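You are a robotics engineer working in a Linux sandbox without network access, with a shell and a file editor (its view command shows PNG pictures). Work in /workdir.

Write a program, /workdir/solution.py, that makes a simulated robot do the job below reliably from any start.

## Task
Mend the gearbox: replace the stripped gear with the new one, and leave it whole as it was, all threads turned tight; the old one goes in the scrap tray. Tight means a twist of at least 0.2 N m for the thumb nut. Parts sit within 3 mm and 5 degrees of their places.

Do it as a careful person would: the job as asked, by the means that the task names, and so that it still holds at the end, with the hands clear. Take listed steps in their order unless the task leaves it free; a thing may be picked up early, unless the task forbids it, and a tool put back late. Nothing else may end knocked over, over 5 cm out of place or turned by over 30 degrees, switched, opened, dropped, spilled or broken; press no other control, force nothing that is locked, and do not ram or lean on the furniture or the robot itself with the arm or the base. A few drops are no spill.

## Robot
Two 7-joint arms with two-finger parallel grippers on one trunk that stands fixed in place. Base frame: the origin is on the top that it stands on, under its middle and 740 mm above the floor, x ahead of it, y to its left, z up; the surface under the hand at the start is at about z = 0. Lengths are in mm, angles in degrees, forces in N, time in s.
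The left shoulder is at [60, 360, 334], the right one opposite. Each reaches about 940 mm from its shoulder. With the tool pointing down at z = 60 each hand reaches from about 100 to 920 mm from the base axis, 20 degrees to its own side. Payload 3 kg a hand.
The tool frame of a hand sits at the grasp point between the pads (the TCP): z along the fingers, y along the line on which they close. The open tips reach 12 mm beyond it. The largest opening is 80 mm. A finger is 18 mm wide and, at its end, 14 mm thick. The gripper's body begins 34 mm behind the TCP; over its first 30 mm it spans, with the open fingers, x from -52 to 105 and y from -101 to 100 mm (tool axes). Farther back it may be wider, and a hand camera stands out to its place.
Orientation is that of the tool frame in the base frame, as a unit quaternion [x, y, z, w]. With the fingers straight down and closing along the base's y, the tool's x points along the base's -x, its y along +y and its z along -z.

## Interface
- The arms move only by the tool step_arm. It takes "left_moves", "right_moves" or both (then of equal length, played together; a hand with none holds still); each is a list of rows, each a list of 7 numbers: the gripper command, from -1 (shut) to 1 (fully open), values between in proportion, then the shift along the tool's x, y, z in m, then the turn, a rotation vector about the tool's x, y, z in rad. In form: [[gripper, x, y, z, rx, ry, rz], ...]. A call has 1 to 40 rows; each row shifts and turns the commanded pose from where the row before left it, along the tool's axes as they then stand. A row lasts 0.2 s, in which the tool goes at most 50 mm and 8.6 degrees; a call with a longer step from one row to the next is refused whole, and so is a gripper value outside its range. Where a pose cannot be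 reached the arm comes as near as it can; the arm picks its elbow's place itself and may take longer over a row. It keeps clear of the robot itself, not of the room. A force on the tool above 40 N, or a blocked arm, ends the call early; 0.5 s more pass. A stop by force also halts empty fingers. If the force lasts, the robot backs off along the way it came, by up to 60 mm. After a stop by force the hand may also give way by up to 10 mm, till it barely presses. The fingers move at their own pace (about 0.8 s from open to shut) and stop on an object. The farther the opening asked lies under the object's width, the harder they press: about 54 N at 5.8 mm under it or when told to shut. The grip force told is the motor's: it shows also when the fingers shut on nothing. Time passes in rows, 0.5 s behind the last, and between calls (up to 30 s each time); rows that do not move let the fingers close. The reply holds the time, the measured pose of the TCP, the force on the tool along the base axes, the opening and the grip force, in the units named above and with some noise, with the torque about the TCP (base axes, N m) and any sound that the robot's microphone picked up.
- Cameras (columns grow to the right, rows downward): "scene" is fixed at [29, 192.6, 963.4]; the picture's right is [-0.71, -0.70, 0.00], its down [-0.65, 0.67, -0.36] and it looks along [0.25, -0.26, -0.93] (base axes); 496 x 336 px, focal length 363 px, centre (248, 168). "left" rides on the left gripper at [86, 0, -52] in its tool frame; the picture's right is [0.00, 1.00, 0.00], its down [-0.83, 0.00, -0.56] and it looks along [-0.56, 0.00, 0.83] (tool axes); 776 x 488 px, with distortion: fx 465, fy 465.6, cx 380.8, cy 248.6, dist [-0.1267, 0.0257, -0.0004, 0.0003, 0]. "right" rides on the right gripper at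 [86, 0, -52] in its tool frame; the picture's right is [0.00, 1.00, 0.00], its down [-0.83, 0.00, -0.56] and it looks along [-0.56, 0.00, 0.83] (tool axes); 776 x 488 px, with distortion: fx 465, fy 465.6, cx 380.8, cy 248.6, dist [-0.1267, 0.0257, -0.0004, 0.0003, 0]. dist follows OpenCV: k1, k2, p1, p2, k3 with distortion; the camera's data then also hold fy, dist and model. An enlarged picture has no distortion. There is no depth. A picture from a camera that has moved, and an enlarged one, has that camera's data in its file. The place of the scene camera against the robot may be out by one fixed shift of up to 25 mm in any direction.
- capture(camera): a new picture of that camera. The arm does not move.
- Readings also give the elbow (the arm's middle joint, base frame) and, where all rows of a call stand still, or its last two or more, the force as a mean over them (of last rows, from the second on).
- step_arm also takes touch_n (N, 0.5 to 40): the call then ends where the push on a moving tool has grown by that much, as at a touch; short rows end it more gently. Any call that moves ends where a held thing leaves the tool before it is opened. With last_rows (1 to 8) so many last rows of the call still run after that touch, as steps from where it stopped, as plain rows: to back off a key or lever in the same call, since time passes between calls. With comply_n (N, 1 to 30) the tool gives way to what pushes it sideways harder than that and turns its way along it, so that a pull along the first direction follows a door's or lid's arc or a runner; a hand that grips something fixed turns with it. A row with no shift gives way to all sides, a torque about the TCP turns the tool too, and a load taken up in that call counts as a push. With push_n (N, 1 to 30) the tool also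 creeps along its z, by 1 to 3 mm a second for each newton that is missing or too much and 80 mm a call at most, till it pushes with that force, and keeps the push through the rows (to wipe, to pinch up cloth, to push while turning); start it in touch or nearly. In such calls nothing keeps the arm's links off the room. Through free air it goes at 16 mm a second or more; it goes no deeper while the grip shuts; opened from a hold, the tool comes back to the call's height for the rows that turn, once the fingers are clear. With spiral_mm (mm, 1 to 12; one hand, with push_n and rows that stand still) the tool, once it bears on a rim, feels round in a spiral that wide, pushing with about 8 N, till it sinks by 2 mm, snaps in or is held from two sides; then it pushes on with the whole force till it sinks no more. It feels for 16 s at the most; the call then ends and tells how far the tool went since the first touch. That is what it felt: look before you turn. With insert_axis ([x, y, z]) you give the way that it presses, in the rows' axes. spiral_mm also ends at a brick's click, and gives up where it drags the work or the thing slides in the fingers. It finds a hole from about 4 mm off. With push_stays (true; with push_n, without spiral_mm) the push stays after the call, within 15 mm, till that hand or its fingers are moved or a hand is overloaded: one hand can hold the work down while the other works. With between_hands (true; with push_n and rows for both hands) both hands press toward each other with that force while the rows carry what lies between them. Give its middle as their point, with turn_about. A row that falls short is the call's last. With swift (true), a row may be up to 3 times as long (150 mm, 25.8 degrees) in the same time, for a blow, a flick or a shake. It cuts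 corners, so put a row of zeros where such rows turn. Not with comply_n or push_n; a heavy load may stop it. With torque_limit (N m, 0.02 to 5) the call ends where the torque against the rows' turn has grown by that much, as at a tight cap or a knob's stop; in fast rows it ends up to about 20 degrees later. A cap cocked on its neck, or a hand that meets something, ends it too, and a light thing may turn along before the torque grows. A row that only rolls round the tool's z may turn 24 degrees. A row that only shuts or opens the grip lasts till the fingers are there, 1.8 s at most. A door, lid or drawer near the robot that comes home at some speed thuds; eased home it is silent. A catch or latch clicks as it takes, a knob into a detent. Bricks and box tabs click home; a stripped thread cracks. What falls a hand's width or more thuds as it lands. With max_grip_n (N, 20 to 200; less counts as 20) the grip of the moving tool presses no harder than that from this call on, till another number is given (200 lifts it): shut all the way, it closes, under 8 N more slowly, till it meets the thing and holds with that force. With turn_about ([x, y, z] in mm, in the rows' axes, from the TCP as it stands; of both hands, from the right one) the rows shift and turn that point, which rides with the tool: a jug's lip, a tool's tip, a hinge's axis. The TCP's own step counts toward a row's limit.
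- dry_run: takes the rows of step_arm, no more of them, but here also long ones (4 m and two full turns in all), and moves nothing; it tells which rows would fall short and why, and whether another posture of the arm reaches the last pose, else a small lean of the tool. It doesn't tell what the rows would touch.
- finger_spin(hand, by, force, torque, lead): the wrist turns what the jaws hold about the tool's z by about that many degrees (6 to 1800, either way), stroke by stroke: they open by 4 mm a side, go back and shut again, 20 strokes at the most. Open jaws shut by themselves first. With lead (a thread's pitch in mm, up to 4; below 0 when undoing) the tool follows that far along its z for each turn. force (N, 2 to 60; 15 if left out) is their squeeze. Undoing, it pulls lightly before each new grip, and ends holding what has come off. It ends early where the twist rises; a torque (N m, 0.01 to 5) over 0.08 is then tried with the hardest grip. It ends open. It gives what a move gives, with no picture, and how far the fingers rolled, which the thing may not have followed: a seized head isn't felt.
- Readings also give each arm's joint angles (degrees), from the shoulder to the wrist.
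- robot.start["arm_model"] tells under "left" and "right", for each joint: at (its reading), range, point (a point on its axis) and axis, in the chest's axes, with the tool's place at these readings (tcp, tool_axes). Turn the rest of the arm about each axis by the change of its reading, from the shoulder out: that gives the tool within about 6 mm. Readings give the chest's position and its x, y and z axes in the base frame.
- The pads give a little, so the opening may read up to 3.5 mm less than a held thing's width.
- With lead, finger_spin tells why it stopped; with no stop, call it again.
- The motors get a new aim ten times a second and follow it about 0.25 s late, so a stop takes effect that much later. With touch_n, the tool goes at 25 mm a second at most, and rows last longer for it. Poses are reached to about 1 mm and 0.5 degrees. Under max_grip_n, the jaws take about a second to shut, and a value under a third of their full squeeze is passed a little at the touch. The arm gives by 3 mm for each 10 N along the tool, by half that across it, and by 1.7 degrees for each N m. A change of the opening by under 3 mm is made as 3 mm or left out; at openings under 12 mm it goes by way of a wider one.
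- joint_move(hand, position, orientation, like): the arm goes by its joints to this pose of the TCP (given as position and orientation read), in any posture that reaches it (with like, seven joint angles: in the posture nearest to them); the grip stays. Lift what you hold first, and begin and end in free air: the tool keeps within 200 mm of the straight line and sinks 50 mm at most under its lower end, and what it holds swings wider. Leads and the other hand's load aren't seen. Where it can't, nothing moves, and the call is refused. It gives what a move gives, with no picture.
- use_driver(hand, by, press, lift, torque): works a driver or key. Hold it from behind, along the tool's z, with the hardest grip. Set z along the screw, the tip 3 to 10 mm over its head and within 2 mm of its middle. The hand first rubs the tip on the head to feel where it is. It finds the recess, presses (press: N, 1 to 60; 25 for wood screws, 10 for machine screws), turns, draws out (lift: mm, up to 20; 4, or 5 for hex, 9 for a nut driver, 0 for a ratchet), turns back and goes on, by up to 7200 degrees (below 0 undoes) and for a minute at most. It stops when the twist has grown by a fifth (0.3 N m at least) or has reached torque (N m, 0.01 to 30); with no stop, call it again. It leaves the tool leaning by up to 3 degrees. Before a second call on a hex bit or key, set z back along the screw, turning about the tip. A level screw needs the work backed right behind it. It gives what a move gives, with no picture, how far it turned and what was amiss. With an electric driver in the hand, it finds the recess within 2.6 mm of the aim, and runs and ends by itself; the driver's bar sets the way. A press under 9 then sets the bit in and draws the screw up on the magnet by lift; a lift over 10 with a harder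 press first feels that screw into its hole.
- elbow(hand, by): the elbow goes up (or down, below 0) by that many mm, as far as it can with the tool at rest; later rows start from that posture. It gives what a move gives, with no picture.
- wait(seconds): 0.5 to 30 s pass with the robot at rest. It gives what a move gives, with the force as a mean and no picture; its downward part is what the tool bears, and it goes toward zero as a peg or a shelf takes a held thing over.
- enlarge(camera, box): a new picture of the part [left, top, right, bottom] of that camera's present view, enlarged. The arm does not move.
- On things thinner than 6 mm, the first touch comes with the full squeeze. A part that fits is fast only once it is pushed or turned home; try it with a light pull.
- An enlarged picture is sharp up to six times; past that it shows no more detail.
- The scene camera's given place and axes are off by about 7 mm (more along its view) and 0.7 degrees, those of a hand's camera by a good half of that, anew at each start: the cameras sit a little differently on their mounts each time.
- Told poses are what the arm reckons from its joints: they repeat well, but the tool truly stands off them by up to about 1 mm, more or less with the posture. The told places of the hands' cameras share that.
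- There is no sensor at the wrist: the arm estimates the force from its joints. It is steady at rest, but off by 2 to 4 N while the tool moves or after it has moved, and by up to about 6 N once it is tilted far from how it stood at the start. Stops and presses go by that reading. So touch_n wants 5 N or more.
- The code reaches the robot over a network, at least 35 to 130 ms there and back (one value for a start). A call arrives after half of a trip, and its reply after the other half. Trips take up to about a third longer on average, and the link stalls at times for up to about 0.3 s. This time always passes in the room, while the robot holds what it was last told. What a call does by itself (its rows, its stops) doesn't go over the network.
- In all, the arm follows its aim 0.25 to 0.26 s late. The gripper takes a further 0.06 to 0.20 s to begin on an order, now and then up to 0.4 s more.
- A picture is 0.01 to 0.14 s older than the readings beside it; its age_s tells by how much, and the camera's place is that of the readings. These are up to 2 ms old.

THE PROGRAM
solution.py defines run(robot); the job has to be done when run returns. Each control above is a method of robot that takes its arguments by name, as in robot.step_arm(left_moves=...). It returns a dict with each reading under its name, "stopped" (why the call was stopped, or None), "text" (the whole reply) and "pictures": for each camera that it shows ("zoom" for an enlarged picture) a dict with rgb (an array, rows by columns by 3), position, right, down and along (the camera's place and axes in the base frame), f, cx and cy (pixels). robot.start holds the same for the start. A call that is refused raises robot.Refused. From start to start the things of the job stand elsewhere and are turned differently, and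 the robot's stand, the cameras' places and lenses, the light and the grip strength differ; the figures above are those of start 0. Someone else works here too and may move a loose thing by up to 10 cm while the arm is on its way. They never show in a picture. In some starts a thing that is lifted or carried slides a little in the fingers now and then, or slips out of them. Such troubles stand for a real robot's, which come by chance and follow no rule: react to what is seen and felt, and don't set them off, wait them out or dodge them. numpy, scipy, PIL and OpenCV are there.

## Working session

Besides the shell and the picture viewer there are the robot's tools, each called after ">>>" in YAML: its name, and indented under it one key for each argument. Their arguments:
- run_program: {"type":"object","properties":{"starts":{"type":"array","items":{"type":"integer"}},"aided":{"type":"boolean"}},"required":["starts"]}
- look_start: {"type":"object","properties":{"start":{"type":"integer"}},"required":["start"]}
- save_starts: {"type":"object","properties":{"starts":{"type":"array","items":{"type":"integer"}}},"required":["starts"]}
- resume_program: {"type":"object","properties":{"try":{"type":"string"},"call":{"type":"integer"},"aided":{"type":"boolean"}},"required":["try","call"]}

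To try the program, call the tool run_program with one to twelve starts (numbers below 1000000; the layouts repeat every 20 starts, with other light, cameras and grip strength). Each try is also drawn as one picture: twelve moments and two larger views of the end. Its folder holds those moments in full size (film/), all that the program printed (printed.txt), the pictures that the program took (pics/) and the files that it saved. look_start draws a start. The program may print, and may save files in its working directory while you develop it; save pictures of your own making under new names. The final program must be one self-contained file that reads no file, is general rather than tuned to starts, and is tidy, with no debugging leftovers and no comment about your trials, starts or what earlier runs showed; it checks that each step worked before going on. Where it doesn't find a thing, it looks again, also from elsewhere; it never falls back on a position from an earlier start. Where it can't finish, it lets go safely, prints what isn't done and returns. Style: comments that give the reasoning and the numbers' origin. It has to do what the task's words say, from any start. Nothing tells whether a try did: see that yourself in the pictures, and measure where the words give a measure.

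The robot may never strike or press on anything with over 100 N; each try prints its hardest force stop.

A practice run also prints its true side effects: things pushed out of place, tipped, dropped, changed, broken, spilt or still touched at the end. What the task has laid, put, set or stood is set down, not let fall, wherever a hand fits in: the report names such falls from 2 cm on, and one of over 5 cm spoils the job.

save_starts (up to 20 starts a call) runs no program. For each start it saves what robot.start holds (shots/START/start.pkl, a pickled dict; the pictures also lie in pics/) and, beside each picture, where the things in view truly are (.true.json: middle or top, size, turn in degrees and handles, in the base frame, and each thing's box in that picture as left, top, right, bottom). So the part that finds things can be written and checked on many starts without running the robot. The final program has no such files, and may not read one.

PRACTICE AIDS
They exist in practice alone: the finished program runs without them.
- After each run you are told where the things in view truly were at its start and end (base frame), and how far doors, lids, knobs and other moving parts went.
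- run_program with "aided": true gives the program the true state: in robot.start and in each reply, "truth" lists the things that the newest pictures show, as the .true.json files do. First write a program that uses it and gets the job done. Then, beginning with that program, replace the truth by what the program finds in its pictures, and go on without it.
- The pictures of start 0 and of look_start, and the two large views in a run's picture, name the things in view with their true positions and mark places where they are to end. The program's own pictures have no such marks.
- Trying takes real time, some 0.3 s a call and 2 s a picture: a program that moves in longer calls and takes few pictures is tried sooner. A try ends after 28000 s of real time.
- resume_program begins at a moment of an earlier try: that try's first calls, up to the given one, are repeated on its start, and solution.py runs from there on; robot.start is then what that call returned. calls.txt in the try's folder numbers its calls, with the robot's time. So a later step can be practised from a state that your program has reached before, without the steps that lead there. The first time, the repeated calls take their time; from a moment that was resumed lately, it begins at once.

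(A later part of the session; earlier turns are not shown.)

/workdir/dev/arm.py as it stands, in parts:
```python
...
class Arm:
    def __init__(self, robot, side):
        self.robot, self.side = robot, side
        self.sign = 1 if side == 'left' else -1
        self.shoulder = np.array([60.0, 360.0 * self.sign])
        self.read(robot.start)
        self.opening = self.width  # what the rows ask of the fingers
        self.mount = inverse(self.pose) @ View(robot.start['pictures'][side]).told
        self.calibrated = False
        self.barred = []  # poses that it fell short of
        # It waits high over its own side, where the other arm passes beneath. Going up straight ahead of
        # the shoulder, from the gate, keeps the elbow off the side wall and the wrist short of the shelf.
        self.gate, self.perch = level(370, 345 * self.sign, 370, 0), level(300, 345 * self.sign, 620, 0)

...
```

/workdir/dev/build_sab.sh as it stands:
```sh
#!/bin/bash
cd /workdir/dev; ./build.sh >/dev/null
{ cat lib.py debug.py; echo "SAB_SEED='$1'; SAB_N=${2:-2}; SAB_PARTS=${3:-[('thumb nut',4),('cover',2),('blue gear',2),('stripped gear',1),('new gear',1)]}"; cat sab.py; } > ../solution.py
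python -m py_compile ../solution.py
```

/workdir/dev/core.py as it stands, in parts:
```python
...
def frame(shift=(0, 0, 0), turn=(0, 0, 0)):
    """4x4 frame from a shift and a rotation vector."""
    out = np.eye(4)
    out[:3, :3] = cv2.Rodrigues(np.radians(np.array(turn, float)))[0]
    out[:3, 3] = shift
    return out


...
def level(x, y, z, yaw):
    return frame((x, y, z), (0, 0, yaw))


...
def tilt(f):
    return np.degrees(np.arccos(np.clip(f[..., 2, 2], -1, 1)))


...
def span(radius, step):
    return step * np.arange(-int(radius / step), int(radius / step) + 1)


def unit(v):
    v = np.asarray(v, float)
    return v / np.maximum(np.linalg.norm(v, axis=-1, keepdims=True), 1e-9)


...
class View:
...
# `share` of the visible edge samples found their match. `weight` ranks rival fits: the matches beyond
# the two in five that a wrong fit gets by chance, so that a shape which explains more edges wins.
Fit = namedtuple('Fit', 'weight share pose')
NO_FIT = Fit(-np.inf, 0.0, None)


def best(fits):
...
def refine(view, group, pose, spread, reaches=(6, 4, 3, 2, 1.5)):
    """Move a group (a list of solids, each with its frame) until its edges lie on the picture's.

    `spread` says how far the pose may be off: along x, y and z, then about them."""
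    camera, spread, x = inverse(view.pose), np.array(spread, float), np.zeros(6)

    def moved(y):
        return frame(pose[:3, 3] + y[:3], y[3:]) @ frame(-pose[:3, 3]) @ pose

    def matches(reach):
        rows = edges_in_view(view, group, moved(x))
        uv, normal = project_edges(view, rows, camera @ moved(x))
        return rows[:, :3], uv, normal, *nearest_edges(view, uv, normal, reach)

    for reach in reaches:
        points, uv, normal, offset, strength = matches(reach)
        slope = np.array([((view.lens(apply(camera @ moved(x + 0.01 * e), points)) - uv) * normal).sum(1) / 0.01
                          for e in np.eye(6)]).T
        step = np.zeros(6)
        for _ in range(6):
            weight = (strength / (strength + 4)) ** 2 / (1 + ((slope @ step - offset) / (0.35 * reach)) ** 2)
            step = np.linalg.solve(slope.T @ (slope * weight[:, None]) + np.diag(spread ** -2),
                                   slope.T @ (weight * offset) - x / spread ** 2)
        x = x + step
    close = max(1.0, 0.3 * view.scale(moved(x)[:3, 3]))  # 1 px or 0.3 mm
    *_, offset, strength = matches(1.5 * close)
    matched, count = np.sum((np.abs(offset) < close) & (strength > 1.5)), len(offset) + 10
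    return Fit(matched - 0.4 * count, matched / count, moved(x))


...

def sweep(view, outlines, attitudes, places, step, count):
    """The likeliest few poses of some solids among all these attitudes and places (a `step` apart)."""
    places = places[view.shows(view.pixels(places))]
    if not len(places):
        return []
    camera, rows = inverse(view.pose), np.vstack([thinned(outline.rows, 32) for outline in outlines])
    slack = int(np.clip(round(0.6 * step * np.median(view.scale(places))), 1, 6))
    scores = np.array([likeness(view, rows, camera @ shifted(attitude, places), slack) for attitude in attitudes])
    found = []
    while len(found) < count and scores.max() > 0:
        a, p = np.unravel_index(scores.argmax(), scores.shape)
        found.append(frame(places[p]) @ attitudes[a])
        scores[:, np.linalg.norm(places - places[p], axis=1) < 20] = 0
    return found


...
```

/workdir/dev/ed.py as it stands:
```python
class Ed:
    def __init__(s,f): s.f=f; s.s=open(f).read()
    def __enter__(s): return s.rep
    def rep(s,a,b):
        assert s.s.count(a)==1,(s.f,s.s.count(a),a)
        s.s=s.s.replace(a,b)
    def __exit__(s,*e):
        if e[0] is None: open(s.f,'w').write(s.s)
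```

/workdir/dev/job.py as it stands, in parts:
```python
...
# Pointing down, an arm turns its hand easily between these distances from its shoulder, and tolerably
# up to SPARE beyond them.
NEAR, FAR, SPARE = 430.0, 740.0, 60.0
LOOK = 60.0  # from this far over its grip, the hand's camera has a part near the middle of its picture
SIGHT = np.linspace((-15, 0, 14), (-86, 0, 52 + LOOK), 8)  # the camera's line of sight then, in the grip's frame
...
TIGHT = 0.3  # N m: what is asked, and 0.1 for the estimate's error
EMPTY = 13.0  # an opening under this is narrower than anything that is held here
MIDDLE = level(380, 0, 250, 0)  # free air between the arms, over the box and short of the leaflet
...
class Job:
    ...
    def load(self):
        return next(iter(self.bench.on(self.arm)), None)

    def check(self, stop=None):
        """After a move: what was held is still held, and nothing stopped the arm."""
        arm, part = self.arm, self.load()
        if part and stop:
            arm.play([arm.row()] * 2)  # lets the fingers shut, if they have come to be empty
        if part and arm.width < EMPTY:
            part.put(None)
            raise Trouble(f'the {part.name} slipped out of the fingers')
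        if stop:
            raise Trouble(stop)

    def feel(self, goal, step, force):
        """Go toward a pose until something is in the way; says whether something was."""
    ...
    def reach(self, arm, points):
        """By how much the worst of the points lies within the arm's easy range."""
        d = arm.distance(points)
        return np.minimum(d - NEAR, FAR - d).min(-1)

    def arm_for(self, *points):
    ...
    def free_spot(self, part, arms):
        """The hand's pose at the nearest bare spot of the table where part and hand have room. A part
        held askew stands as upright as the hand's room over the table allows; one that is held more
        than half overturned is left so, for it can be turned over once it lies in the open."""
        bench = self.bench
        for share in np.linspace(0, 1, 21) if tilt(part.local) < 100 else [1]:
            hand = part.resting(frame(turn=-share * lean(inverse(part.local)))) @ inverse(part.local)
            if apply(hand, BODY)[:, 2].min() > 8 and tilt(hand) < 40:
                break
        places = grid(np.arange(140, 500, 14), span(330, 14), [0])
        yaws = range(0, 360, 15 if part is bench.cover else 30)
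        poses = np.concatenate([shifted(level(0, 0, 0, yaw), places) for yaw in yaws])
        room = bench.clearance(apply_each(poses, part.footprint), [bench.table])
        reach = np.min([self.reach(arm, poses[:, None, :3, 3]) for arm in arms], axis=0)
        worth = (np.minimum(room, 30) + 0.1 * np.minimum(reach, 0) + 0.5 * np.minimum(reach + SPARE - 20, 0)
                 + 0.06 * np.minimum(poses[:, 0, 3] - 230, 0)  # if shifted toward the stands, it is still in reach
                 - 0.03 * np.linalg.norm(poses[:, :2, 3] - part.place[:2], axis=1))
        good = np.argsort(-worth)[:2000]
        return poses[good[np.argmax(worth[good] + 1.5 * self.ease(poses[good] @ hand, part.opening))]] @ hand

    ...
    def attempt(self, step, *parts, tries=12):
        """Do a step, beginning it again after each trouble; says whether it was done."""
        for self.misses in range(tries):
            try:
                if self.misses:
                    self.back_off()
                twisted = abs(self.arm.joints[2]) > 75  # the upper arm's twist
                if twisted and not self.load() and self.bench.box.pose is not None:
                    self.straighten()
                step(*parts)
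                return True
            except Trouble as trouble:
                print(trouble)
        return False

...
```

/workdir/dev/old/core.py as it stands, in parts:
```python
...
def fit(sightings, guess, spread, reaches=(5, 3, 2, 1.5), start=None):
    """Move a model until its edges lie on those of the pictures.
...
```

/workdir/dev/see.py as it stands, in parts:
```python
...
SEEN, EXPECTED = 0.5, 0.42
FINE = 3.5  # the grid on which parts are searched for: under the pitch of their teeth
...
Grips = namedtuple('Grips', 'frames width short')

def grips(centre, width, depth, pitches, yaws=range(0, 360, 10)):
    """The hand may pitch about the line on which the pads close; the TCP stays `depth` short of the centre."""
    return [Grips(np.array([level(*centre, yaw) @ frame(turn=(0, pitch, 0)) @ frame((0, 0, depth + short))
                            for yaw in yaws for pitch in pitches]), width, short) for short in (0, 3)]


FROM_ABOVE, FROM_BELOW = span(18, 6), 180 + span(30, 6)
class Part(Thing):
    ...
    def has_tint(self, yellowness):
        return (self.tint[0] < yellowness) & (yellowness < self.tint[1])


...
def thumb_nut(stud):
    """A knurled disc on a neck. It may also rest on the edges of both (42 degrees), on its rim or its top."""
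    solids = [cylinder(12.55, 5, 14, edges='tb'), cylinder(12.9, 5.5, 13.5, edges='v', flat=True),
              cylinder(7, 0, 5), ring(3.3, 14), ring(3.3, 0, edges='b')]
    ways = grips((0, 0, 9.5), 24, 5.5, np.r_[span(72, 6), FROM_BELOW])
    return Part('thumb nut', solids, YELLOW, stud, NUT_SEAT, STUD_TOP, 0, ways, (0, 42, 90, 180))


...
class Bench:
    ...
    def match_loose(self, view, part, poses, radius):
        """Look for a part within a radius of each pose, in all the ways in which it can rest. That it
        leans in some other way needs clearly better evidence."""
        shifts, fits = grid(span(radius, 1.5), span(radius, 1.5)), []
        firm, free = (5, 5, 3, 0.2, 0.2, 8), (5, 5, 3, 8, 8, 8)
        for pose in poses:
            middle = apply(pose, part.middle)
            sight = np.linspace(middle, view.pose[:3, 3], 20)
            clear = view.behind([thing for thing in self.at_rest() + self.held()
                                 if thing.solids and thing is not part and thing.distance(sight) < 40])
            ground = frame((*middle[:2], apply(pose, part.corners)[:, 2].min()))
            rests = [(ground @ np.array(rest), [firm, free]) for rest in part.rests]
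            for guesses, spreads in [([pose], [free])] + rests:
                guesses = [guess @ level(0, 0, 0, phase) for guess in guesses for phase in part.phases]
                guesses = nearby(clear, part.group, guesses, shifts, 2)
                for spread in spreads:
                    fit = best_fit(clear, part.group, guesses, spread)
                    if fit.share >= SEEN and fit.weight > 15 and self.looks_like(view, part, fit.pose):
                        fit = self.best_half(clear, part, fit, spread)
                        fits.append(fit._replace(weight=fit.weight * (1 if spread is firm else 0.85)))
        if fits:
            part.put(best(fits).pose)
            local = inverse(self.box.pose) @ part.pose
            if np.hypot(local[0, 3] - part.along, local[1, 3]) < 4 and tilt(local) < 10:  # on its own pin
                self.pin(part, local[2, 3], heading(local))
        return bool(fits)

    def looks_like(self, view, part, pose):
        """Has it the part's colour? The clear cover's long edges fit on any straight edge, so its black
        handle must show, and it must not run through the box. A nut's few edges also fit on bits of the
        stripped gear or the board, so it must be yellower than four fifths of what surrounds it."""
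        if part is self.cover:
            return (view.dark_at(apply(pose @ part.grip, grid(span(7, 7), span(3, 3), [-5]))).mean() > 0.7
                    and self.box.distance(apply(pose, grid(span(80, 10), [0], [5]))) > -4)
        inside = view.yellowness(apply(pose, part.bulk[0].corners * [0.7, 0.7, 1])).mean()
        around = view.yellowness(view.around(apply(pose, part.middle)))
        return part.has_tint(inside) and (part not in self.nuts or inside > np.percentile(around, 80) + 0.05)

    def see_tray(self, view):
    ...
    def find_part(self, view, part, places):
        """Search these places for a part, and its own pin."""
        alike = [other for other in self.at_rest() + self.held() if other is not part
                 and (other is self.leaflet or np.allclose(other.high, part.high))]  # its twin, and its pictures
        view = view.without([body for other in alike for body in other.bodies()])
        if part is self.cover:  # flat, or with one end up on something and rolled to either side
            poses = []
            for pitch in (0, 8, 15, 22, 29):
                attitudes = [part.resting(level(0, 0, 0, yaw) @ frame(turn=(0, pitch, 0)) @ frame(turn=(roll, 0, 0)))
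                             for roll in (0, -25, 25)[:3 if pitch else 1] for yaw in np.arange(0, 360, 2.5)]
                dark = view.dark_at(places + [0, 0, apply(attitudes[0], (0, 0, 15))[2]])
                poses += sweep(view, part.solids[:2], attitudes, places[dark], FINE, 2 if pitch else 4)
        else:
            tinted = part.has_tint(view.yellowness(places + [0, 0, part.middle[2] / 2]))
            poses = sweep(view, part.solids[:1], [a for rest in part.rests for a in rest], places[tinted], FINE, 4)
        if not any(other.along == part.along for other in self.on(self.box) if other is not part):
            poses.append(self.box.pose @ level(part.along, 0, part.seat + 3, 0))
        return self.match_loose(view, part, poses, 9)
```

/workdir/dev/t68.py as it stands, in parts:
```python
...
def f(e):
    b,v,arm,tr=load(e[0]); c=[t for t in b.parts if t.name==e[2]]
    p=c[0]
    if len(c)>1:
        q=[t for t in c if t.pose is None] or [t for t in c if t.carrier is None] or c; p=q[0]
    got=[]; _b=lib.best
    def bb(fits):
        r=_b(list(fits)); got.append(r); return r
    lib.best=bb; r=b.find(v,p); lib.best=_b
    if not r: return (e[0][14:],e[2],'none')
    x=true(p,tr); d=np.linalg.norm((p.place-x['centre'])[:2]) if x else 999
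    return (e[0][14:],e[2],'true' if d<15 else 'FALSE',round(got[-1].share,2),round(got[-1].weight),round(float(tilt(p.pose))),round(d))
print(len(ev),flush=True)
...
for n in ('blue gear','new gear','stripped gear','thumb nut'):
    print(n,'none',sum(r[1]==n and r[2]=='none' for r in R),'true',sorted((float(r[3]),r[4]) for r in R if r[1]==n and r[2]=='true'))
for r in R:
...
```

View /workdir/dev/v.png

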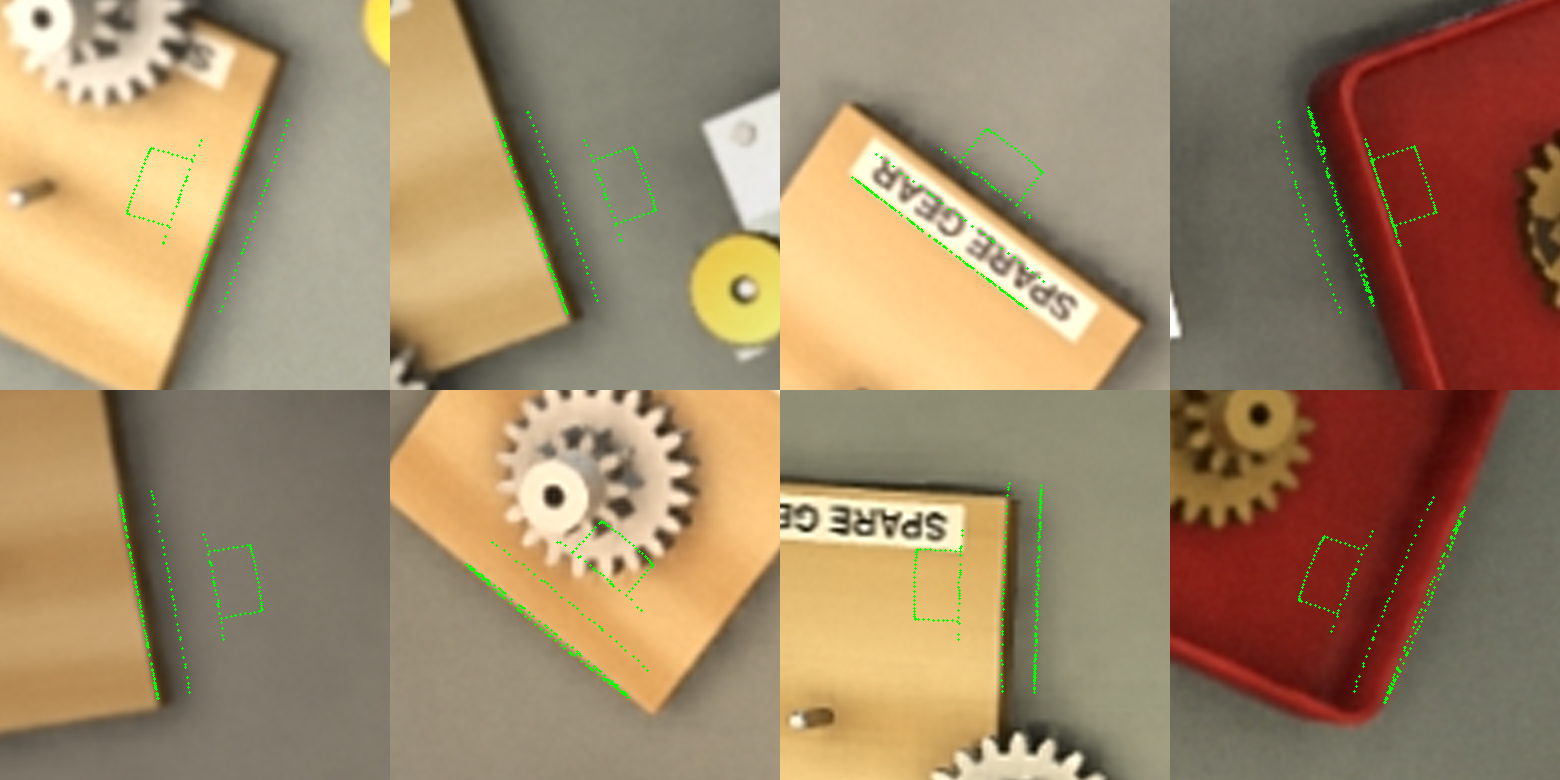

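```bash
cd /workdir/dev && cat > /tmp/e7.py <<'EOF'
from ed import Ed
with Ed('core.py') as rep:
    rep('''# the two in five that a wrong fit gets by chance, so that a shape which explains more edges wins.
Fit = namedtuple('Fit', 'weight share pose')
NO_FIT = Fit(-np.inf, 0.0, None)
''','''# the two in five that a wrong fit gets by chance, so that a shape which explains more edges wins.
# `least` is the part of that weight which lies across the worst direction.
Fit = namedtuple('Fit', 'weight least share pose')
NO_FIT = Fit(-np.inf, -np.inf, 0.0, None)
''')
    rep('''    *_, offset, strength = matches(1.5 * close)
    matched, count = np.sum((np.abs(offset) < close) & (strength > 1.5)), len(offset) + 10
    return Fit(matched - 0.4 * count, matched / count, moved(x))
''','''    *_, normal, offset, strength = matches(1.5 * close)
    matched, count = (np.abs(offset) < close) & (strength > 1.5), len(offset) + 10
    least = np.linalg.eigvalsh(normal.T * (matched - 0.4) @ normal)[0]
    return Fit(matched.sum() - 0.4 * count, least, matched.sum() / count, moved(x))
''')
    rep('''def sweep(view, outlines, attitudes, places, step, count):
    """The likeliest few poses of some solids among all these attitudes and places (a `step` apart)."""
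''','''def sweep(view, outlines, attitudes, places, step, count, facing=0.0):
    """The likeliest few poses of some solids among all these attitudes and places (a `step` apart).
    The cosine between their axis and the line of sight has to be `facing` at least."""
''')
    rep('''    found = []
    while len(found) < count''','''    scores *= np.abs(np.array(attitudes)[:, :3, 2] @ unit(places - view.pose[:3, 3]).T) >= facing
    found = []
    while len(found) < count''')
with Ed('see.py') as rep:
    rep('''                    if fit.share >= SEEN and fit.weight > 15 and self.looks_like(view, part, fit.pose):
''','''                    if fit.share >= SEEN and fit.weight > 15 and self.looks_like(view, part, fit):
''')
    rep('''    def looks_like(self, view, part, pose):
        """Has it the part's colour? The clear cover's long edges fit on any straight edge, so its black
        handle must show, and it must not run through the box. A nut's few edges also fit on bits of the
        stripped gear or the board, so it must be yellower than four fifths of what surrounds it."""
        if part is self.cover:
''','''    def looks_like(self, view, part, fit):
        """Has it the part's colour? The clear cover's long edges fit on any straight edge, so its black
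        handle must show, and it must not run through the box. A wheel seen edge-on fits there too, so it
        needs matches in every direction. A nut's few edges also fit on bits of the stripped gear or the
        board, so it must be yellower than four fifths of what surrounds it."""
        pose = fit.pose
        if part is self.cover:
''')
    rep('''        return part.has_tint(inside) and (part not in self.nuts or inside > np.percentile(around, 80) + 0.05)
''','''        return part.has_tint(inside) and (inside > np.percentile(around, 80) + 0.05 if part in self.nuts else fit.least > 4)
''')
    rep('''            poses = sweep(view, part.solids[:1], [a for rest in part.rests for a in rest], places[tinted], FINE, 4)
''','''            poses = sweep(view, part.solids[:1], sum(part.rests, []), places[tinted], FINE, 4, 0.4 * (part not in self.nuts))
''')
    rep('''def grips(centre, width, depth, pitches, yaws=range(0, 360, 10)):
    """The hand may pitch about the line on which the pads close; the TCP stays `depth` short of the centre."""
    return [Grips(np.array([level(*centre, yaw) @ frame(turn=(0, pitch, 0)) @ frame((0, 0, depth + short))
                            for yaw in yaws for pitch in pitches]), width, short) for short in (0, 3)]
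''','''def grips(centre, width, depth, angles, yaws=range(0, 360, 10), about=(0, 1, 0)):
    """The hand may be tipped by these angles, as a rule about the line on which the pads close. The TCP
    stays `depth` short of the centre."""
    frames = np.array([level(*centre, yaw) @ frame(turn=np.multiply(about, angle)) for yaw in yaws for angle in angles])
    return [Grips(frames @ frame((0, 0, depth + short)), width, short) for short in (0, 3)]
''')
    rep('''    """A knurled disc on a neck. It may also rest on the edges of both (42 degrees), on its rim or its top."""
''','''    """A knurled disc on a neck. It may also rest on the edges of both (42 degrees), on its rim or its top.
    It is held by its rim; by its two faces only when it has rolled up against something."""
''')
    rep('''    ways = grips((0, 0, 9.5), 24, 5.5, np.r_[span(72, 6), FROM_BELOW])
''','''    ways = (grips((0, 0, 9.5), 24, 5.5, np.r_[span(72, 6), FROM_BELOW])
            + grips((0, 0, 7), 14, 6, (-90, 90), about=(1, 0, 0)))
''')
with Ed('job.py') as rep:
    rep('EMPTY = 13.0','EMPTY = 9.0')
    rep('''# up to SPARE beyond them.
NEAR, FAR, SPARE = 430.0, 740.0, 60.0
''','''# up to SPARE beyond them. Farther out to its own side than ASIDE, its elbow may swing out to a wall.
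NEAR, FAR, ASIDE, SPARE = 430.0, 740.0, 200.0, 60.0
''')
    rep('''        return np.minimum(d - NEAR, FAR - d).min(-1)
''','''        return np.min([d - NEAR, FAR - d, ASIDE - arm.sign * np.asarray(points)[..., 1]], axis=0).min(-1)
''')
    rep('''        held askew stands as upright as the hand's room over the table allows; one that is held more
        than half overturned is left so, for it can be turned over once it lies in the open."""''','''        held askew stands as upright as the hand's room over the table allows; one that is held on edge
        or beyond is left so, for it can be taken in a better way once it lies in the open."""''')
    rep("if tilt(part.local) < 100 else [1]","if tilt(part.local) < 82 else [1]")
    rep('''                twisted = abs(self.arm.joints[2]) > 75  # the upper arm's twist
                if twisted and not self.load() and self.bench.box.pose is not None:
''','''                if abs(self.arm.joints[2]) > 75 and self.bench.box.pose is not None:  # the upper arm's twist
''')
with Ed('arm.py') as rep:
    rep('''            if stop:
                return stop
''','''            if stop:
                self.barred += [leg[-1]] * ('blocked' in stop)
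                return stop
''')
    rep("# poses that it fell short of","# poses that it fell short of, or was blocked on its way to")
EOF
PYTHONPATH=. python /tmp/e7.py && ./build.sh && sed -i 's/round(got\[-1\].weight),/round(got[-1].weight),round(got[-1].least),/; s/(float(r\[3\]),r\[4\])/(float(r[3]),r[4],r[5])/' t68.py && PYTHONHASHSEED=0 OMP_NUM_THREADS=1 python t68.py
```

```text
1711 ../solution.py
126
Still running in the background as job /tmp/bash_jobs.1000/cbbf2cba23f0 (pid 9171).
```

```bash
cat /tmp/bash_jobs.1000/cbbf2cba23f0/stdout /tmp/bash_jobs.1000/cbbf2cba23f0/stderr
```

```text
1711 ../solution.py
126
blue gear none 5 true [(0.51, 17, 5), (0.55, 25, 8), (0.68, 60, 18), (0.68, 60, 20), (0.7, 64, 30), (0.71, 47, 24), (0.71, 90, 40), (0.74, 77, 43), (0.75, 101, 51), (0.76, 101, 48), (0.77, 98, 45), (0.78, 90, 52), (0.78, 106, 55), (0.79, 108, 55), (0.79, 113, 53), (0.8, 90, 49), (0.8, 114, 56), (0.81, 107, 51), (0.81, 113, 51), (0.82, 96, 55), (0.82, 118, 60), (0.85, 73, 43)]
new gear none 4 true [(0.55, 35, 21), (0.58, 43, 19), (0.6, 48, 23), (0.6, 48, 24), (0.6, 48, 28), (0.66, 49, 23), (0.66, 69, 39), (0.67, 73, 44), (0.7, 93, 43), (0.71, 96, 45), (0.72, 72, 12), (0.72, 109, 45), (0.74, 117, 50), (0.75, 103, 53), (0.75, 114, 58), (0.75, 119, 52), (0.76, 91, 48), (0.76, 104, 53), (0.76, 106, 48), (0.77, 108, 49), (0.77, 117, 54), (0.77, 118, 54), (0.77, 123, 61), (0.78, 110, 57), (0.78, 122, 60), (0.78, 126, 59), (0.79, 130, 60), (0.8, 126, 63), (0.8, 131, 62), (0.8, 131, 66), (0.8, 132, 63), (0.81, 123, 57), (0.82, 63, 32), (0.82, 141, 69), (0.88, 167, 82)]
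stripped gear none 6 true [(0.52, 26, 10), (0.55, 22, 8), (0.55, 33, 11), (0.56, 34, 13), (0.57, 32, 9), (0.58, 29, 12), (0.58, 35, 15), (0.61, 32, 14), (0.63, 42, 18), (0.66, 38, 22), (0.68, 49, 23), (0.68, 54, 29), (0.69, 97, 47), (0.69, 98, 47), (0.7, 97, 47), (0.71, 103, 51), (0.73, 107, 47), (0.74, 51, 28), (0.74, 57, 28), (0.74, 59, 30), (0.76, 100, 12), (0.77, 95, 48), (0.77, 124, 58), (0.78, 103, 47), (0.78, 104, 59), (0.8, 111, 12)]
thumb nut none 1 true [(0.57, 28, 8), (0.59, 25, 12), (0.59, 25, 15), (0.62, 31, 9), (0.63, 31, 16), (0.64, 31, 15), (0.65, 40, 4), (0.67, 38, 15), (0.71, 50, 2), (0.73, 66, 25), (0.74, 69, 34), (0.78, 62, 3), (0.79, 79, 39), (0.83, 60, 27), (0.83, 60, 30), (0.83, 60, 31), (0.86, 53, 33), (0.86, 63, 32), (0.86, 63, 33), (0.89, 55, 32), (0.9, 69, 35), (0.9, 69, 35), (0.91, 71, 35), (0.91, 71, 35), (0.91, 71, 35), (0.92, 70, 34)]
039_start18/v028 thumb nut FALSE 0.52 18 6 42 121
```

```bash
cd /workdir/dev && cat > /tmp/e8.py <<'EOF'
from ed import Ed
with Ed('see.py') as rep:
    rep('''        return part.has_tint(inside) and (inside > np.percentile(around, 80) + 0.05 if part in self.nuts else fit.least > 4)
''','''        distinct = inside > np.percentile(around, 80) + 0.05 if part in self.nuts else fit.least > 4
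        return part.has_tint(inside) and distinct
''')
    rep('''            poses = sweep(view, part.solids[:1], sum(part.rests, []), places[tinted], FINE, 4, 0.4 * (part not in self.nuts))
''','''            facing = 0 if part in self.nuts else 0.4
            poses = sweep(view, part.solids[:1], sum(part.rests, []), places[tinted], FINE, 4, facing)
''')
EOF
PYTHONPATH=. python /tmp/e8.py && ./build_sab.sh c 2 && awk 'length>120{print FILENAME": "FNR": "length}' core.py arm.py see.py job.py
```

```text
(no output)
```

>>> run_program:
  starts: [18,19,6,8,0,3,4,9,13,17]
  aided: true

```text
start 18: the program ran to its end; ended at 998 s after 432 calls; force stops 0; side effects: none; picture: runs/040_start18/film.png
truly, at the start (base frame, mm): gearbox base middle [303.0, 18.0, 39.0], turned -122.0 degrees; red gear middle [337.0, 71.0, 44.0], turned -122.0 degrees; new gear middle [252.0, -213.0, 24.0], turned 24.0 degrees; blue gear middle [294.0, 4.0, 49.0], turned -122.0 degrees; green gear middle [270.0, -35.0, 49.0], turned -122.0 degrees; clear cover middle [303.0, 18.0, 70.0], turned -122.0 degrees; thumb nut middle [357.0, 104.0, 72.0], turned -122.0 degrees; thumb nut middle [249.0, -68.0, 72.0], turned -122.0 degrees; stripped gear middle [318.0, 36.0, 44.0], turned -122.0 degrees; scrap top [274.0, 298.0, 4.0], turned -160.0 degrees; gearbox leaflet middle [525.0, 70.0, 133.0], turned -90.0 degrees; scrap tray middle [274.0, 298.0, 14.0], turned -160.0 degrees; gear board middle [258.0, -178.0, 12.0], turned -85.0 degrees
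truly, at the end (base frame, mm): gearbox base middle [303.0, 19.0, 39.0], turned -122.0 degrees; red gear middle [336.0, 72.0, 44.0], turned -121.0 degrees; new gear middle [315.0, 38.0, 44.0], turned 56.0 degrees; blue gear middle [294.0, 4.0, 49.0], turned 173.0 degrees; green gear middle [270.0, -34.0, 49.0], turned -123.0 degrees; clear cover middle [303.0, 19.0, 69.0], turned -122.0 degrees; thumb nut middle [357.0, 105.0, 72.0], turned -165.0 degrees; thumb nut middle [249.0, -68.0, 72.0], turned -176.0 degrees; stripped gear middle [275.0, 295.0, 19.0], turned -150.0 degrees; scrap top [274.0, 298.0, 4.0], turned -160.0 degrees
the thumb nut slipped out of the fingers
the blue gear slipped out of the fingers
the fingers missed the blue gear
the blue gear has moved
The gearbox is mended, and the stripped gear lies in the scr

start 19: the program ran to its end; ended at 1900 s after 685 calls; force stops 0; side effects: none; picture: runs/040_start19/film.png
truly, at the start (base frame, mm): gearbox base middle [332.0, -37.0, 39.0], turned -86.0 degrees; red gear middle [327.0, 26.0, 44.0], turned -86.0 degrees; new gear middle [295.0, -286.0, 24.0], turned 36.0 degrees; blue gear middle [333.0, -54.0, 49.0], turned -86.0 degrees; green gear middle [337.0, -99.0, 49.0], turned -86.0 degrees; clear cover middle [332.0, -37.0, 70.0], turned -86.0 degrees; thumb nut middle [324.0, 65.0, 72.0], turned -86.0 degrees; thumb nut middle [340.0, -139.0, 72.0], turned -86.0 degrees; stripped gear middle [333.0, -14.0, 44.0], turned -86.0 degrees; scrap top [242.0, 238.0, 4.0], turned -112.0 degrees; gearbox leaflet middle [534.0, -80.0, 133.0], turned -97.0 degrees
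truly, at the end (base frame, mm): gearbox base middle [332.0, -36.0, 39.0], turned -85.0 degrees; red gear middle [326.0, 26.0, 44.0], turned -74.0 degrees; new gear middle [330.0, -13.0, 44.0], turned -3.0 degrees; blue gear middle [333.0, -53.0, 49.0], turned -171.0 degrees; green gear middle [337.0, -98.0, 49.0], turned -78.0 degrees; clear cover middle [332.0, -37.0, 69.0], turned -85.0 degrees; thumb nut middle [323.0, 65.0, 72.0], turned -21.0 degrees; thumb nut middle [341.0, -138.0, 72.0], turned 128.0 degrees; stripped gear middle [246.0, 233.0, 19.0], turned -135.0 degrees; scrap top [242.0, 238.0, 4.0], turned -112.0 degrees
the new gear slipped out of the fingers
the new gear cannot be brought upright
the new gear cannot be brought upright
the new gear cannot be brought upright
the thumb nut slipped out of the fingers
The gearbox is mended, and the stripped gear lies in the scr

start 6: the program ran to its end; ended at 1048 s after 481 calls; force stops 0; side effects: none; picture: runs/040_start6/film.png
truly, at the start (base frame, mm): gearbox base middle [193.0, -118.0, 39.0], turned -60.0 degrees; red gear middle [161.0, -64.0, 44.0], turned -60.0 degrees; new gear middle [348.0, -356.0, 24.0], turned 68.0 degrees; blue gear middle [201.0, -133.0, 49.0], turned -60.0 degrees; green gear middle [224.0, -172.0, 49.0], turned -60.0 degrees; clear cover middle [193.0, -118.0, 70.0], turned -60.0 degrees; thumb nut middle [142.0, -30.0, 72.0], turned -60.0 degrees; thumb nut middle [244.0, -206.0, 72.0], turned -60.0 degrees; stripped gear middle [184.0, -97.0, 44.0], turned -60.0 degrees; scrap top [292.0, 165.0, 4.0], turned -115.0 degrees; gearbox leaflet middle [579.0, -122.0, 133.0], turned -91.0 degrees; gear board middle [333.0, -328.0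, 12.0], turned -82.0 degrees
truly, at the end (base frame, mm): gearbox base middle [191.0, -118.0, 39.0], turned -59.0 degrees; red gear middle [159.0, -64.0, 44.0], turned -59.0 degrees; new gear middle [406.0, 83.0, 15.0], turned 179.0 degrees; blue gear middle [336.0, -84.0, 10.0], turned -68.0 degrees; green gear middle [223.0, -171.0, 49.0], turned -59.0 degrees; clear cover middle [337.0, 13.0, 10.0], turned -16.0 degrees; thumb nut middle [266.0, -29.0, 7.0], turned -13.0 degrees; thumb nut middle [336.0, -169.0, 7.0], turned -153.0 degrees; stripped gear middle [287.0, 168.0, 19.0], turned 81.0 degrees; scrap top [292.0, 165.0, 4.0], turned -115.0 degrees
the new gear slipped out of the fingers
the fingers missed the new gear
the fingers missed the new gear
the fingers missed the new gear
the fingers missed the new gear
the fingers missed the new gear
the fingers missed the new gear
the fingers missed the new gear
the fingers missed the new gear
the fingers missed the new gear
the fingers missed the new gear
the fingers missed the new gear
Not done: putting on the new gear, and all that comes after

start 8: the program ran to its end; ended at 1060 s after 466 calls; force stops 0; side effects: none; picture: runs/040_start8/film.png
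truly, at the start (base frame, mm): gearbox base middle [263.0, -23.0, 39.0], turned -141.0 degrees; red gear middle [312.0, 16.0, 44.0], turned -141.0 degrees; new gear middle [404.0, -227.0, 24.0], turned -128.0 degrees; blue gear middle [250.0, -34.0, 49.0], turned -141.0 degrees; green gear middle [215.0, -63.0, 49.0], turned -141.0 degrees; clear cover middle [263.0, -23.0, 70.0], turned -141.0 degrees; thumb nut middle [343.0, 41.0, 72.0], turned -141.0 degrees; thumb nut middle [184.0, -88.0, 72.0], turned -141.0 degrees; stripped gear middle [283.0, -11.0, 44.0], turned -141.0 degrees; scrap top [346.0, 279.0, 4.0], turned -122.0 degrees; gearbox leaflet middle [607.0, -15.0, 133.0], turned -87.0 degrees; gear board middle [398.0, -222.0, 12.0], turned -128.0 degrees; scrap tray middle [346.0, 279.0, 14.0], turned -122.0 degrees
truly, at the end (base frame, mm): gearbox base middle [264.0, -22.0, 39.0], turned -142.0 degrees; red gear middle [313.0, 17.0, 44.0], turned -143.0 degrees; new gear middle [282.0, -8.0, 44.0], turned -106.0 degrees; blue gear middle [251.0, -32.0, 49.0], turned -125.0 degrees; green gear middle [215.0, -60.0, 49.0], turned -141.0 degrees; clear cover middle [264.0, -22.0, 69.0], turned -142.0 degrees; thumb nut middle [344.0, 41.0, 72.0], turned 122.0 degrees; thumb nut middle [184.0, -85.0, 72.0], turned -173.0 degrees; stripped gear middle [347.0, 278.0, 19.0], turned -108.0 degrees; scrap top [346.0, 279.0, 4.0], turned -122.0 degrees
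the stripped gear slipped out of the fingers
the cover slipped out of the fingers
the thumb nut slipped out of the fingers
The gearbox is mended, and the stripped gear lies in the scr

start 0: the program ran to its end; ended at 864 s after 315 calls; force stops 0; side effects: none; picture: runs/040_start0/film.png
truly, at the start (base frame, mm): gearbox base middle [291.0, 16.0, 39.0], turned -97.0 degrees; red gear middle [298.0, 79.0, 44.0], turned -97.0 degrees; new gear middle [248.0, -216.0, 24.0], turned 51.0 degrees; blue gear middle [289.0, -1.0, 49.0], turned -97.0 degrees; green gear middle [284.0, -45.0, 49.0], turned -97.0 degrees; clear cover middle [291.0, 16.0, 70.0], turned -97.0 degrees; thumb nut middle [303.0, 118.0, 72.0], turned -97.0 degrees; thumb nut middle [279.0, -85.0, 72.0], turned -97.0 degrees; stripped gear middle [297.0, 39.0, 44.0], turned -97.0 degrees; scrap top [287.0, 300.0, 4.0], turned -101.0 degrees; gearbox leaflet middle [543.0, 17.0, 133.0], turned -89.0 degrees; scrap tray middle [287.0, 300.0, 14.0], turned -101.0 degrees; gear board middle [285.0, -222.0, 12.0], turned -55.0 degrees
truly, at the end (base frame, mm): gearbox base middle [291.0, 17.0, 39.0], turned -96.0 degrees; red gear middle [298.0, 79.0, 44.0], turned -97.0 degrees; new gear middle [293.0, 40.0, 44.0], turned 48.0 degrees; blue gear middle [289.0, 0.0, 49.0], turned -14.0 degrees; green gear middle [284.0, -45.0, 49.0], turned -96.0 degrees; clear cover middle [290.0, 17.0, 70.0], turned -96.0 degrees; thumb nut middle [316.0, 149.0, 7.0], turned -104.0 degrees; thumb nut middle [364.0, -294.0, 7.0], turned -169.0 degrees; stripped gear middle [289.0, 295.0, 19.0], turned -150.0 degrees; scrap top [287.0, 300.0, 4.0], turned -101.0 degrees
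the new gear slipped out of the fingers
the thumb nut slipped out of the fingers
the fingers met something on their way down
the thumb nut was not in its place
the fingers met something on their way down
the fingers met something on their way down
the thumb nut was not in its place
the fingers met something on their way down
the thumb nut was not in its place
the fingers met something on their way down
the fingers met something on their way down
the thumb nut was not in its place
the fingers met something on their way down
Not done: screwing on a thumb nut, and all that comes after

start 3: the program ran to its end; ended at 1294 s after 283 calls; force stops 0; side effects: none; picture: runs/040_start3/film.png
truly, at the start (base frame, mm): gearbox base middle [316.0, 31.0, 39.0], turned -75.0 degrees; red gear middle [300.0, 92.0, 44.0], turned -75.0 degrees; new gear middle [278.0, -172.0, 24.0], turned -58.0 degrees; blue gear middle [321.0, 15.0, 49.0], turned -75.0 degrees; green gear middle [332.0, -28.0, 49.0], turned -75.0 degrees; clear cover middle [316.0, 31.0, 70.0], turned -75.0 degrees; thumb nut middle [290.0, 130.0, 72.0], turned -75.0 degrees; stripped gear middle [313.0, 54.0, 44.0], turned -75.0 degrees; scrap top [297.0, 280.0, 4.0], turned -69.0 degrees; gearbox leaflet middle [519.0, -40.0, 133.0], turned -89.0 degrees; scrap tray middle [297.0, 280.0, 14.0], turned -69.0 degrees; gear board middle [226.0, -182.0, 12.0], turned -103.0 degrees
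truly, at the end (base frame, mm): gearbox base middle [316.0, 32.0, 39.0], turned -75.0 degrees; red gear middle [300.0, 93.0, 44.0], turned -72.0 degrees; new gear middle [278.0, -172.0, 24.0], turned -58.0 degrees; blue gear middle [181.0, 224.0, 10.0], turned -68.0 degrees; green gear middle [333.0, -27.0, 49.0], turned -75.0 degrees; clear cover middle [210.0, 41.0, 10.0], turned -75.0 degrees; thumb nut middle [420.0, 294.0, 7.0], turned -125.0 degrees; thumb nut middle [308.0, -279.0, 7.0], turned 164.0 degrees; stripped gear middle [412.0, 87.0, 29.0], turned 134.0 degrees; scrap top [296.0, 281.0, 4.0], turned -70.0 degrees
the thumb nut slipped out of the fingers
the stripped gear slipped out of the fingers
the stripped gear is nowhere to be seen
the stripped gear is nowhere to be seen
the stripped gear is nowhere to be seen
the stripped gear is nowhere to be seen
the stripped gear is nowhere to be seen
the stripped gear is nowhere to be seen
the stripped gear is nowhere to be seen
the stripped gear is nowhere to be seen
the stripped gear is nowhere to be seen
the stripped gear is nowhere to be seen
the stripped gear is nowhere to be seen
Not done: scrapping the stripped gear, and all that comes af

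start 4: the program ran to its end; ended at 1308 s after 626 calls; force stops 0; side effects: none; picture: runs/040_start4/film.png
truly, at the start (base frame, mm): gearbox base middle [305.0, 7.0, 39.0], turned -72.0 degrees; red gear middle [285.0, 67.0, 44.0], turned -72.0 degrees; new gear middle [341.0, -213.0, 22.0], turned 167.0 degrees; blue gear middle [310.0, -9.0, 49.0], turned -72.0 degrees; green gear middle [324.0, -52.0, 49.0], turned -72.0 degrees; clear cover middle [305.0, 7.0, 70.0], turned -72.0 degrees; thumb nut middle [273.0, 104.0, 72.0], turned -72.0 degrees; thumb nut middle [337.0, -90.0, 72.0], turned -72.0 degrees; stripped gear middle [300.0, 29.0, 44.0], turned -72.0 degrees; scrap top [343.0, 295.0, 4.0], turned -74.0 degrees; gear board middle [353.0, -277.0, 12.0], turned -57.0 degrees; gearbox leaflet middle [588.0, 23.0, 133.0], turned -82.0 degrees; scrap tray middle [343.0, 295.0, 14.0], turned -74.0 degrees
truly, at the end (base frame, mm): gearbox base middle [303.0, 8.0, 39.0], turned -71.0 degrees; red gear middle [284.0, 67.0, 44.0], turned -70.0 degrees; new gear middle [296.0, 29.0, 44.0], turned -73.0 degrees; blue gear middle [309.0, -8.0, 49.0], turned -55.0 degrees; green gear middle [323.0, -51.0, 49.0], turned -72.0 degrees; clear cover middle [303.0, 7.0, 69.0], turned -72.0 degrees; thumb nut middle [271.0, 104.0, 72.0], turned 7.0 degrees; thumb nut middle [336.0, -89.0, 72.0], turned -124.0 degrees; stripped gear middle [344.0, 296.0, 19.0], turned 15.0 degrees; scrap top [343.0, 295.0, 4.0], turned -74.0 degrees
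the cover slipped out of the fingers
the thumb nut slipped out of the fingers
the thumb nut was not in its place
the thumb nut cannot be brought upright
the thumb nut cannot be brought upright
the thumb nut cannot be brought upright
The gearbox is mended, and the stripped gear lies in the scr

start 9: the program ran to its end; ended at 1388 s after 453 calls; force stops 0; side effects: none; picture: runs/040_start9/film.png
truly, at the start (base frame, mm): gearbox base middle [322.0, -80.0, 39.0], turned -68.0 degrees; red gear middle [299.0, -22.0, 44.0], turned -68.0 degrees; new gear middle [408.0, -317.0, 23.0], turned 14.0 degrees; blue gear middle [328.0, -96.0, 49.0], turned -68.0 degrees; green gear middle [345.0, -138.0, 49.0], turned -68.0 degrees; clear cover middle [322.0, -80.0, 70.0], turned -68.0 degrees; thumb nut middle [284.0, 15.0, 72.0], turned -68.0 degrees; thumb nut middle [360.0, -175.0, 72.0], turned -68.0 degrees; stripped gear middle [316.0, -58.0, 44.0], turned -68.0 degrees; scrap top [311.0, 172.0, 4.0], turned 35.0 degrees; gearbox leaflet middle [602.0, 4.0, 133.0], turned -97.0 degrees; gear board middle [343.0, -319.0, 12.0], turned -71.0 degrees; scrap tray middle [311.0, 172.0, 14.0], turned 35.0 degrees
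truly, at the end (base frame, mm): gearbox base middle [323.0, -78.0, 39.0], turned -68.0 degrees; red gear middle [299.0, -20.0, 44.0], turned -68.0 degrees; new gear middle [314.0, -57.0, 44.0], turned 40.0 degrees; blue gear middle [329.0, -94.0, 49.0], turned -68.0 degrees; green gear middle [346.0, -135.0, 49.0], turned -68.0 degrees; clear cover middle [322.0, -78.0, 69.0], turned -68.0 degrees; thumb nut middle [284.0, 17.0, 72.0], turned -151.0 degrees; thumb nut middle [361.0, -173.0, 72.0], turned 163.0 degrees; stripped gear middle [310.0, 176.0, 19.0], turned 15.0 degrees; scrap top [311.0, 172.0, 4.0], turned 35.0 degrees
the new gear slipped out of the fingers
the new gear was not in its place
the new gear is nowhere to be seen
the new gear is nowhere to be seen
the thumb nut has moved
the thumb nut slipped out of the fingers
The gearbox is mended, and the stripped gear lies in the scr

start 13: the program ran to its end; ended at 1062 s after 437 calls; force stops 0; side effects: none; picture: runs/040_start13/film.png
truly, at the start (base frame, mm): gearbox base middle [410.0, 38.0, 39.0], turned -99.0 degrees; red gear middle [420.0, 101.0, 44.0], turned -99.0 degrees; new gear middle [306.0, -244.0, 24.0], turned 21.0 degrees; blue gear middle [407.0, 22.0, 49.0], turned -99.0 degrees; green gear middle [400.0, -23.0, 49.0], turned -99.0 degrees; clear cover middle [410.0, 38.0, 70.0], turned -99.0 degrees; thumb nut middle [426.0, 139.0, 72.0], turned -99.0 degrees; thumb nut middle [394.0, -62.0, 72.0], turned -99.0 degrees; stripped gear middle [416.0, 61.0, 44.0], turned -99.0 degrees; scrap top [291.0, 282.0, 4.0], turned -114.0 degrees; gearbox leaflet middle [610.0, -35.0, 133.0], turned -85.0 degrees; gear board middle [348.0, -223.0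, 12.0], turned -109.0 degrees; scrap tray middle [291.0, 282.0, 14.0], turned -114.0 degrees
truly, at the end (base frame, mm): gearbox base middle [410.0, 38.0, 39.0], turned -98.0 degrees; red gear middle [418.0, 100.0, 44.0], turned -88.0 degrees; new gear middle [413.0, 61.0, 44.0], turned -33.0 degrees; blue gear middle [407.0, 21.0, 49.0], turned -78.0 degrees; green gear middle [401.0, -23.0, 49.0], turned -103.0 degrees; clear cover middle [410.0, 38.0, 69.0], turned -98.0 degrees; thumb nut middle [424.0, 139.0, 72.0], turned -140.0 degrees; thumb nut middle [395.0, -63.0, 72.0], turned -113.0 degrees; stripped gear middle [294.0, 278.0, 19.0], turned -150.0 degrees; scrap top [291.0, 282.0, 4.0], turned -114.0 degrees
the blue gear slipped out of the fingers
the new gear slipped out of the fingers
the fingers missed the new gear
the new gear has moved
The gearbox is mended, and the stripped gear lies in the scr

start 17: the program ran to its end; ended at 1276 s after 507 calls; force stops 0; side effects: none; picture: runs/040_start17/film.png
truly, at the start (base frame, mm): gearbox base middle [388.0, -55.0, 39.0], turned -89.0 degrees; red gear middle [387.0, 8.0, 44.0], turned -89.0 degrees; new gear middle [276.0, -301.0, 22.0], turned -124.0 degrees; blue gear middle [388.0, -72.0, 49.0], turned -89.0 degrees; green gear middle [389.0, -117.0, 49.0], turned -89.0 degrees; clear cover middle [388.0, -55.0, 70.0], turned -89.0 degrees; thumb nut middle [387.0, 47.0, 72.0], turned -89.0 degrees; thumb nut middle [389.0, -157.0, 72.0], turned -89.0 degrees; stripped gear middle [391.0, -31.0, 44.0], turned -89.0 degrees; scrap top [296.0, 242.0, 4.0], turned -80.0 degrees; gearbox leaflet middle [583.0, -43.0, 133.0], turned -88.0 degrees; scrap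 tray middle [296.0, 242.0, 14.0], turned -80.0 degrees; gear board middle [324.0, -244.0, 12.0], turned -95.0 degrees
truly, at the end (base frame, mm): gearbox base middle [394.0, -53.0, 39.0], turned -92.0 degrees; red gear middle [397.0, 10.0, 44.0], turned -96.0 degrees; new gear middle [395.0, -30.0, 44.0], turned 91.0 degrees; blue gear middle [394.0, -70.0, 49.0], turned -174.0 degrees; green gear middle [392.0, -115.0, 49.0], turned -90.0 degrees; clear cover middle [394.0, -53.0, 69.0], turned -92.0 degrees; thumb nut middle [398.0, 49.0, 72.0], turned 118.0 degrees; thumb nut middle [390.0, -155.0, 72.0], turned 114.0 degrees; stripped gear middle [297.0, 238.0, 19.0], turned -150.0 degrees; scrap top [296.0, 242.0, 4.0], turned -80.0 degrees
the thumb nut slipped out of the fingers
the cover slipped out of the fingers
the new gear slipped out of the fingers
the new gear slipped out of the fingers
the cover slipped out of the fingers
The gearbox is mended, and the stripped gear lies in the scr
```

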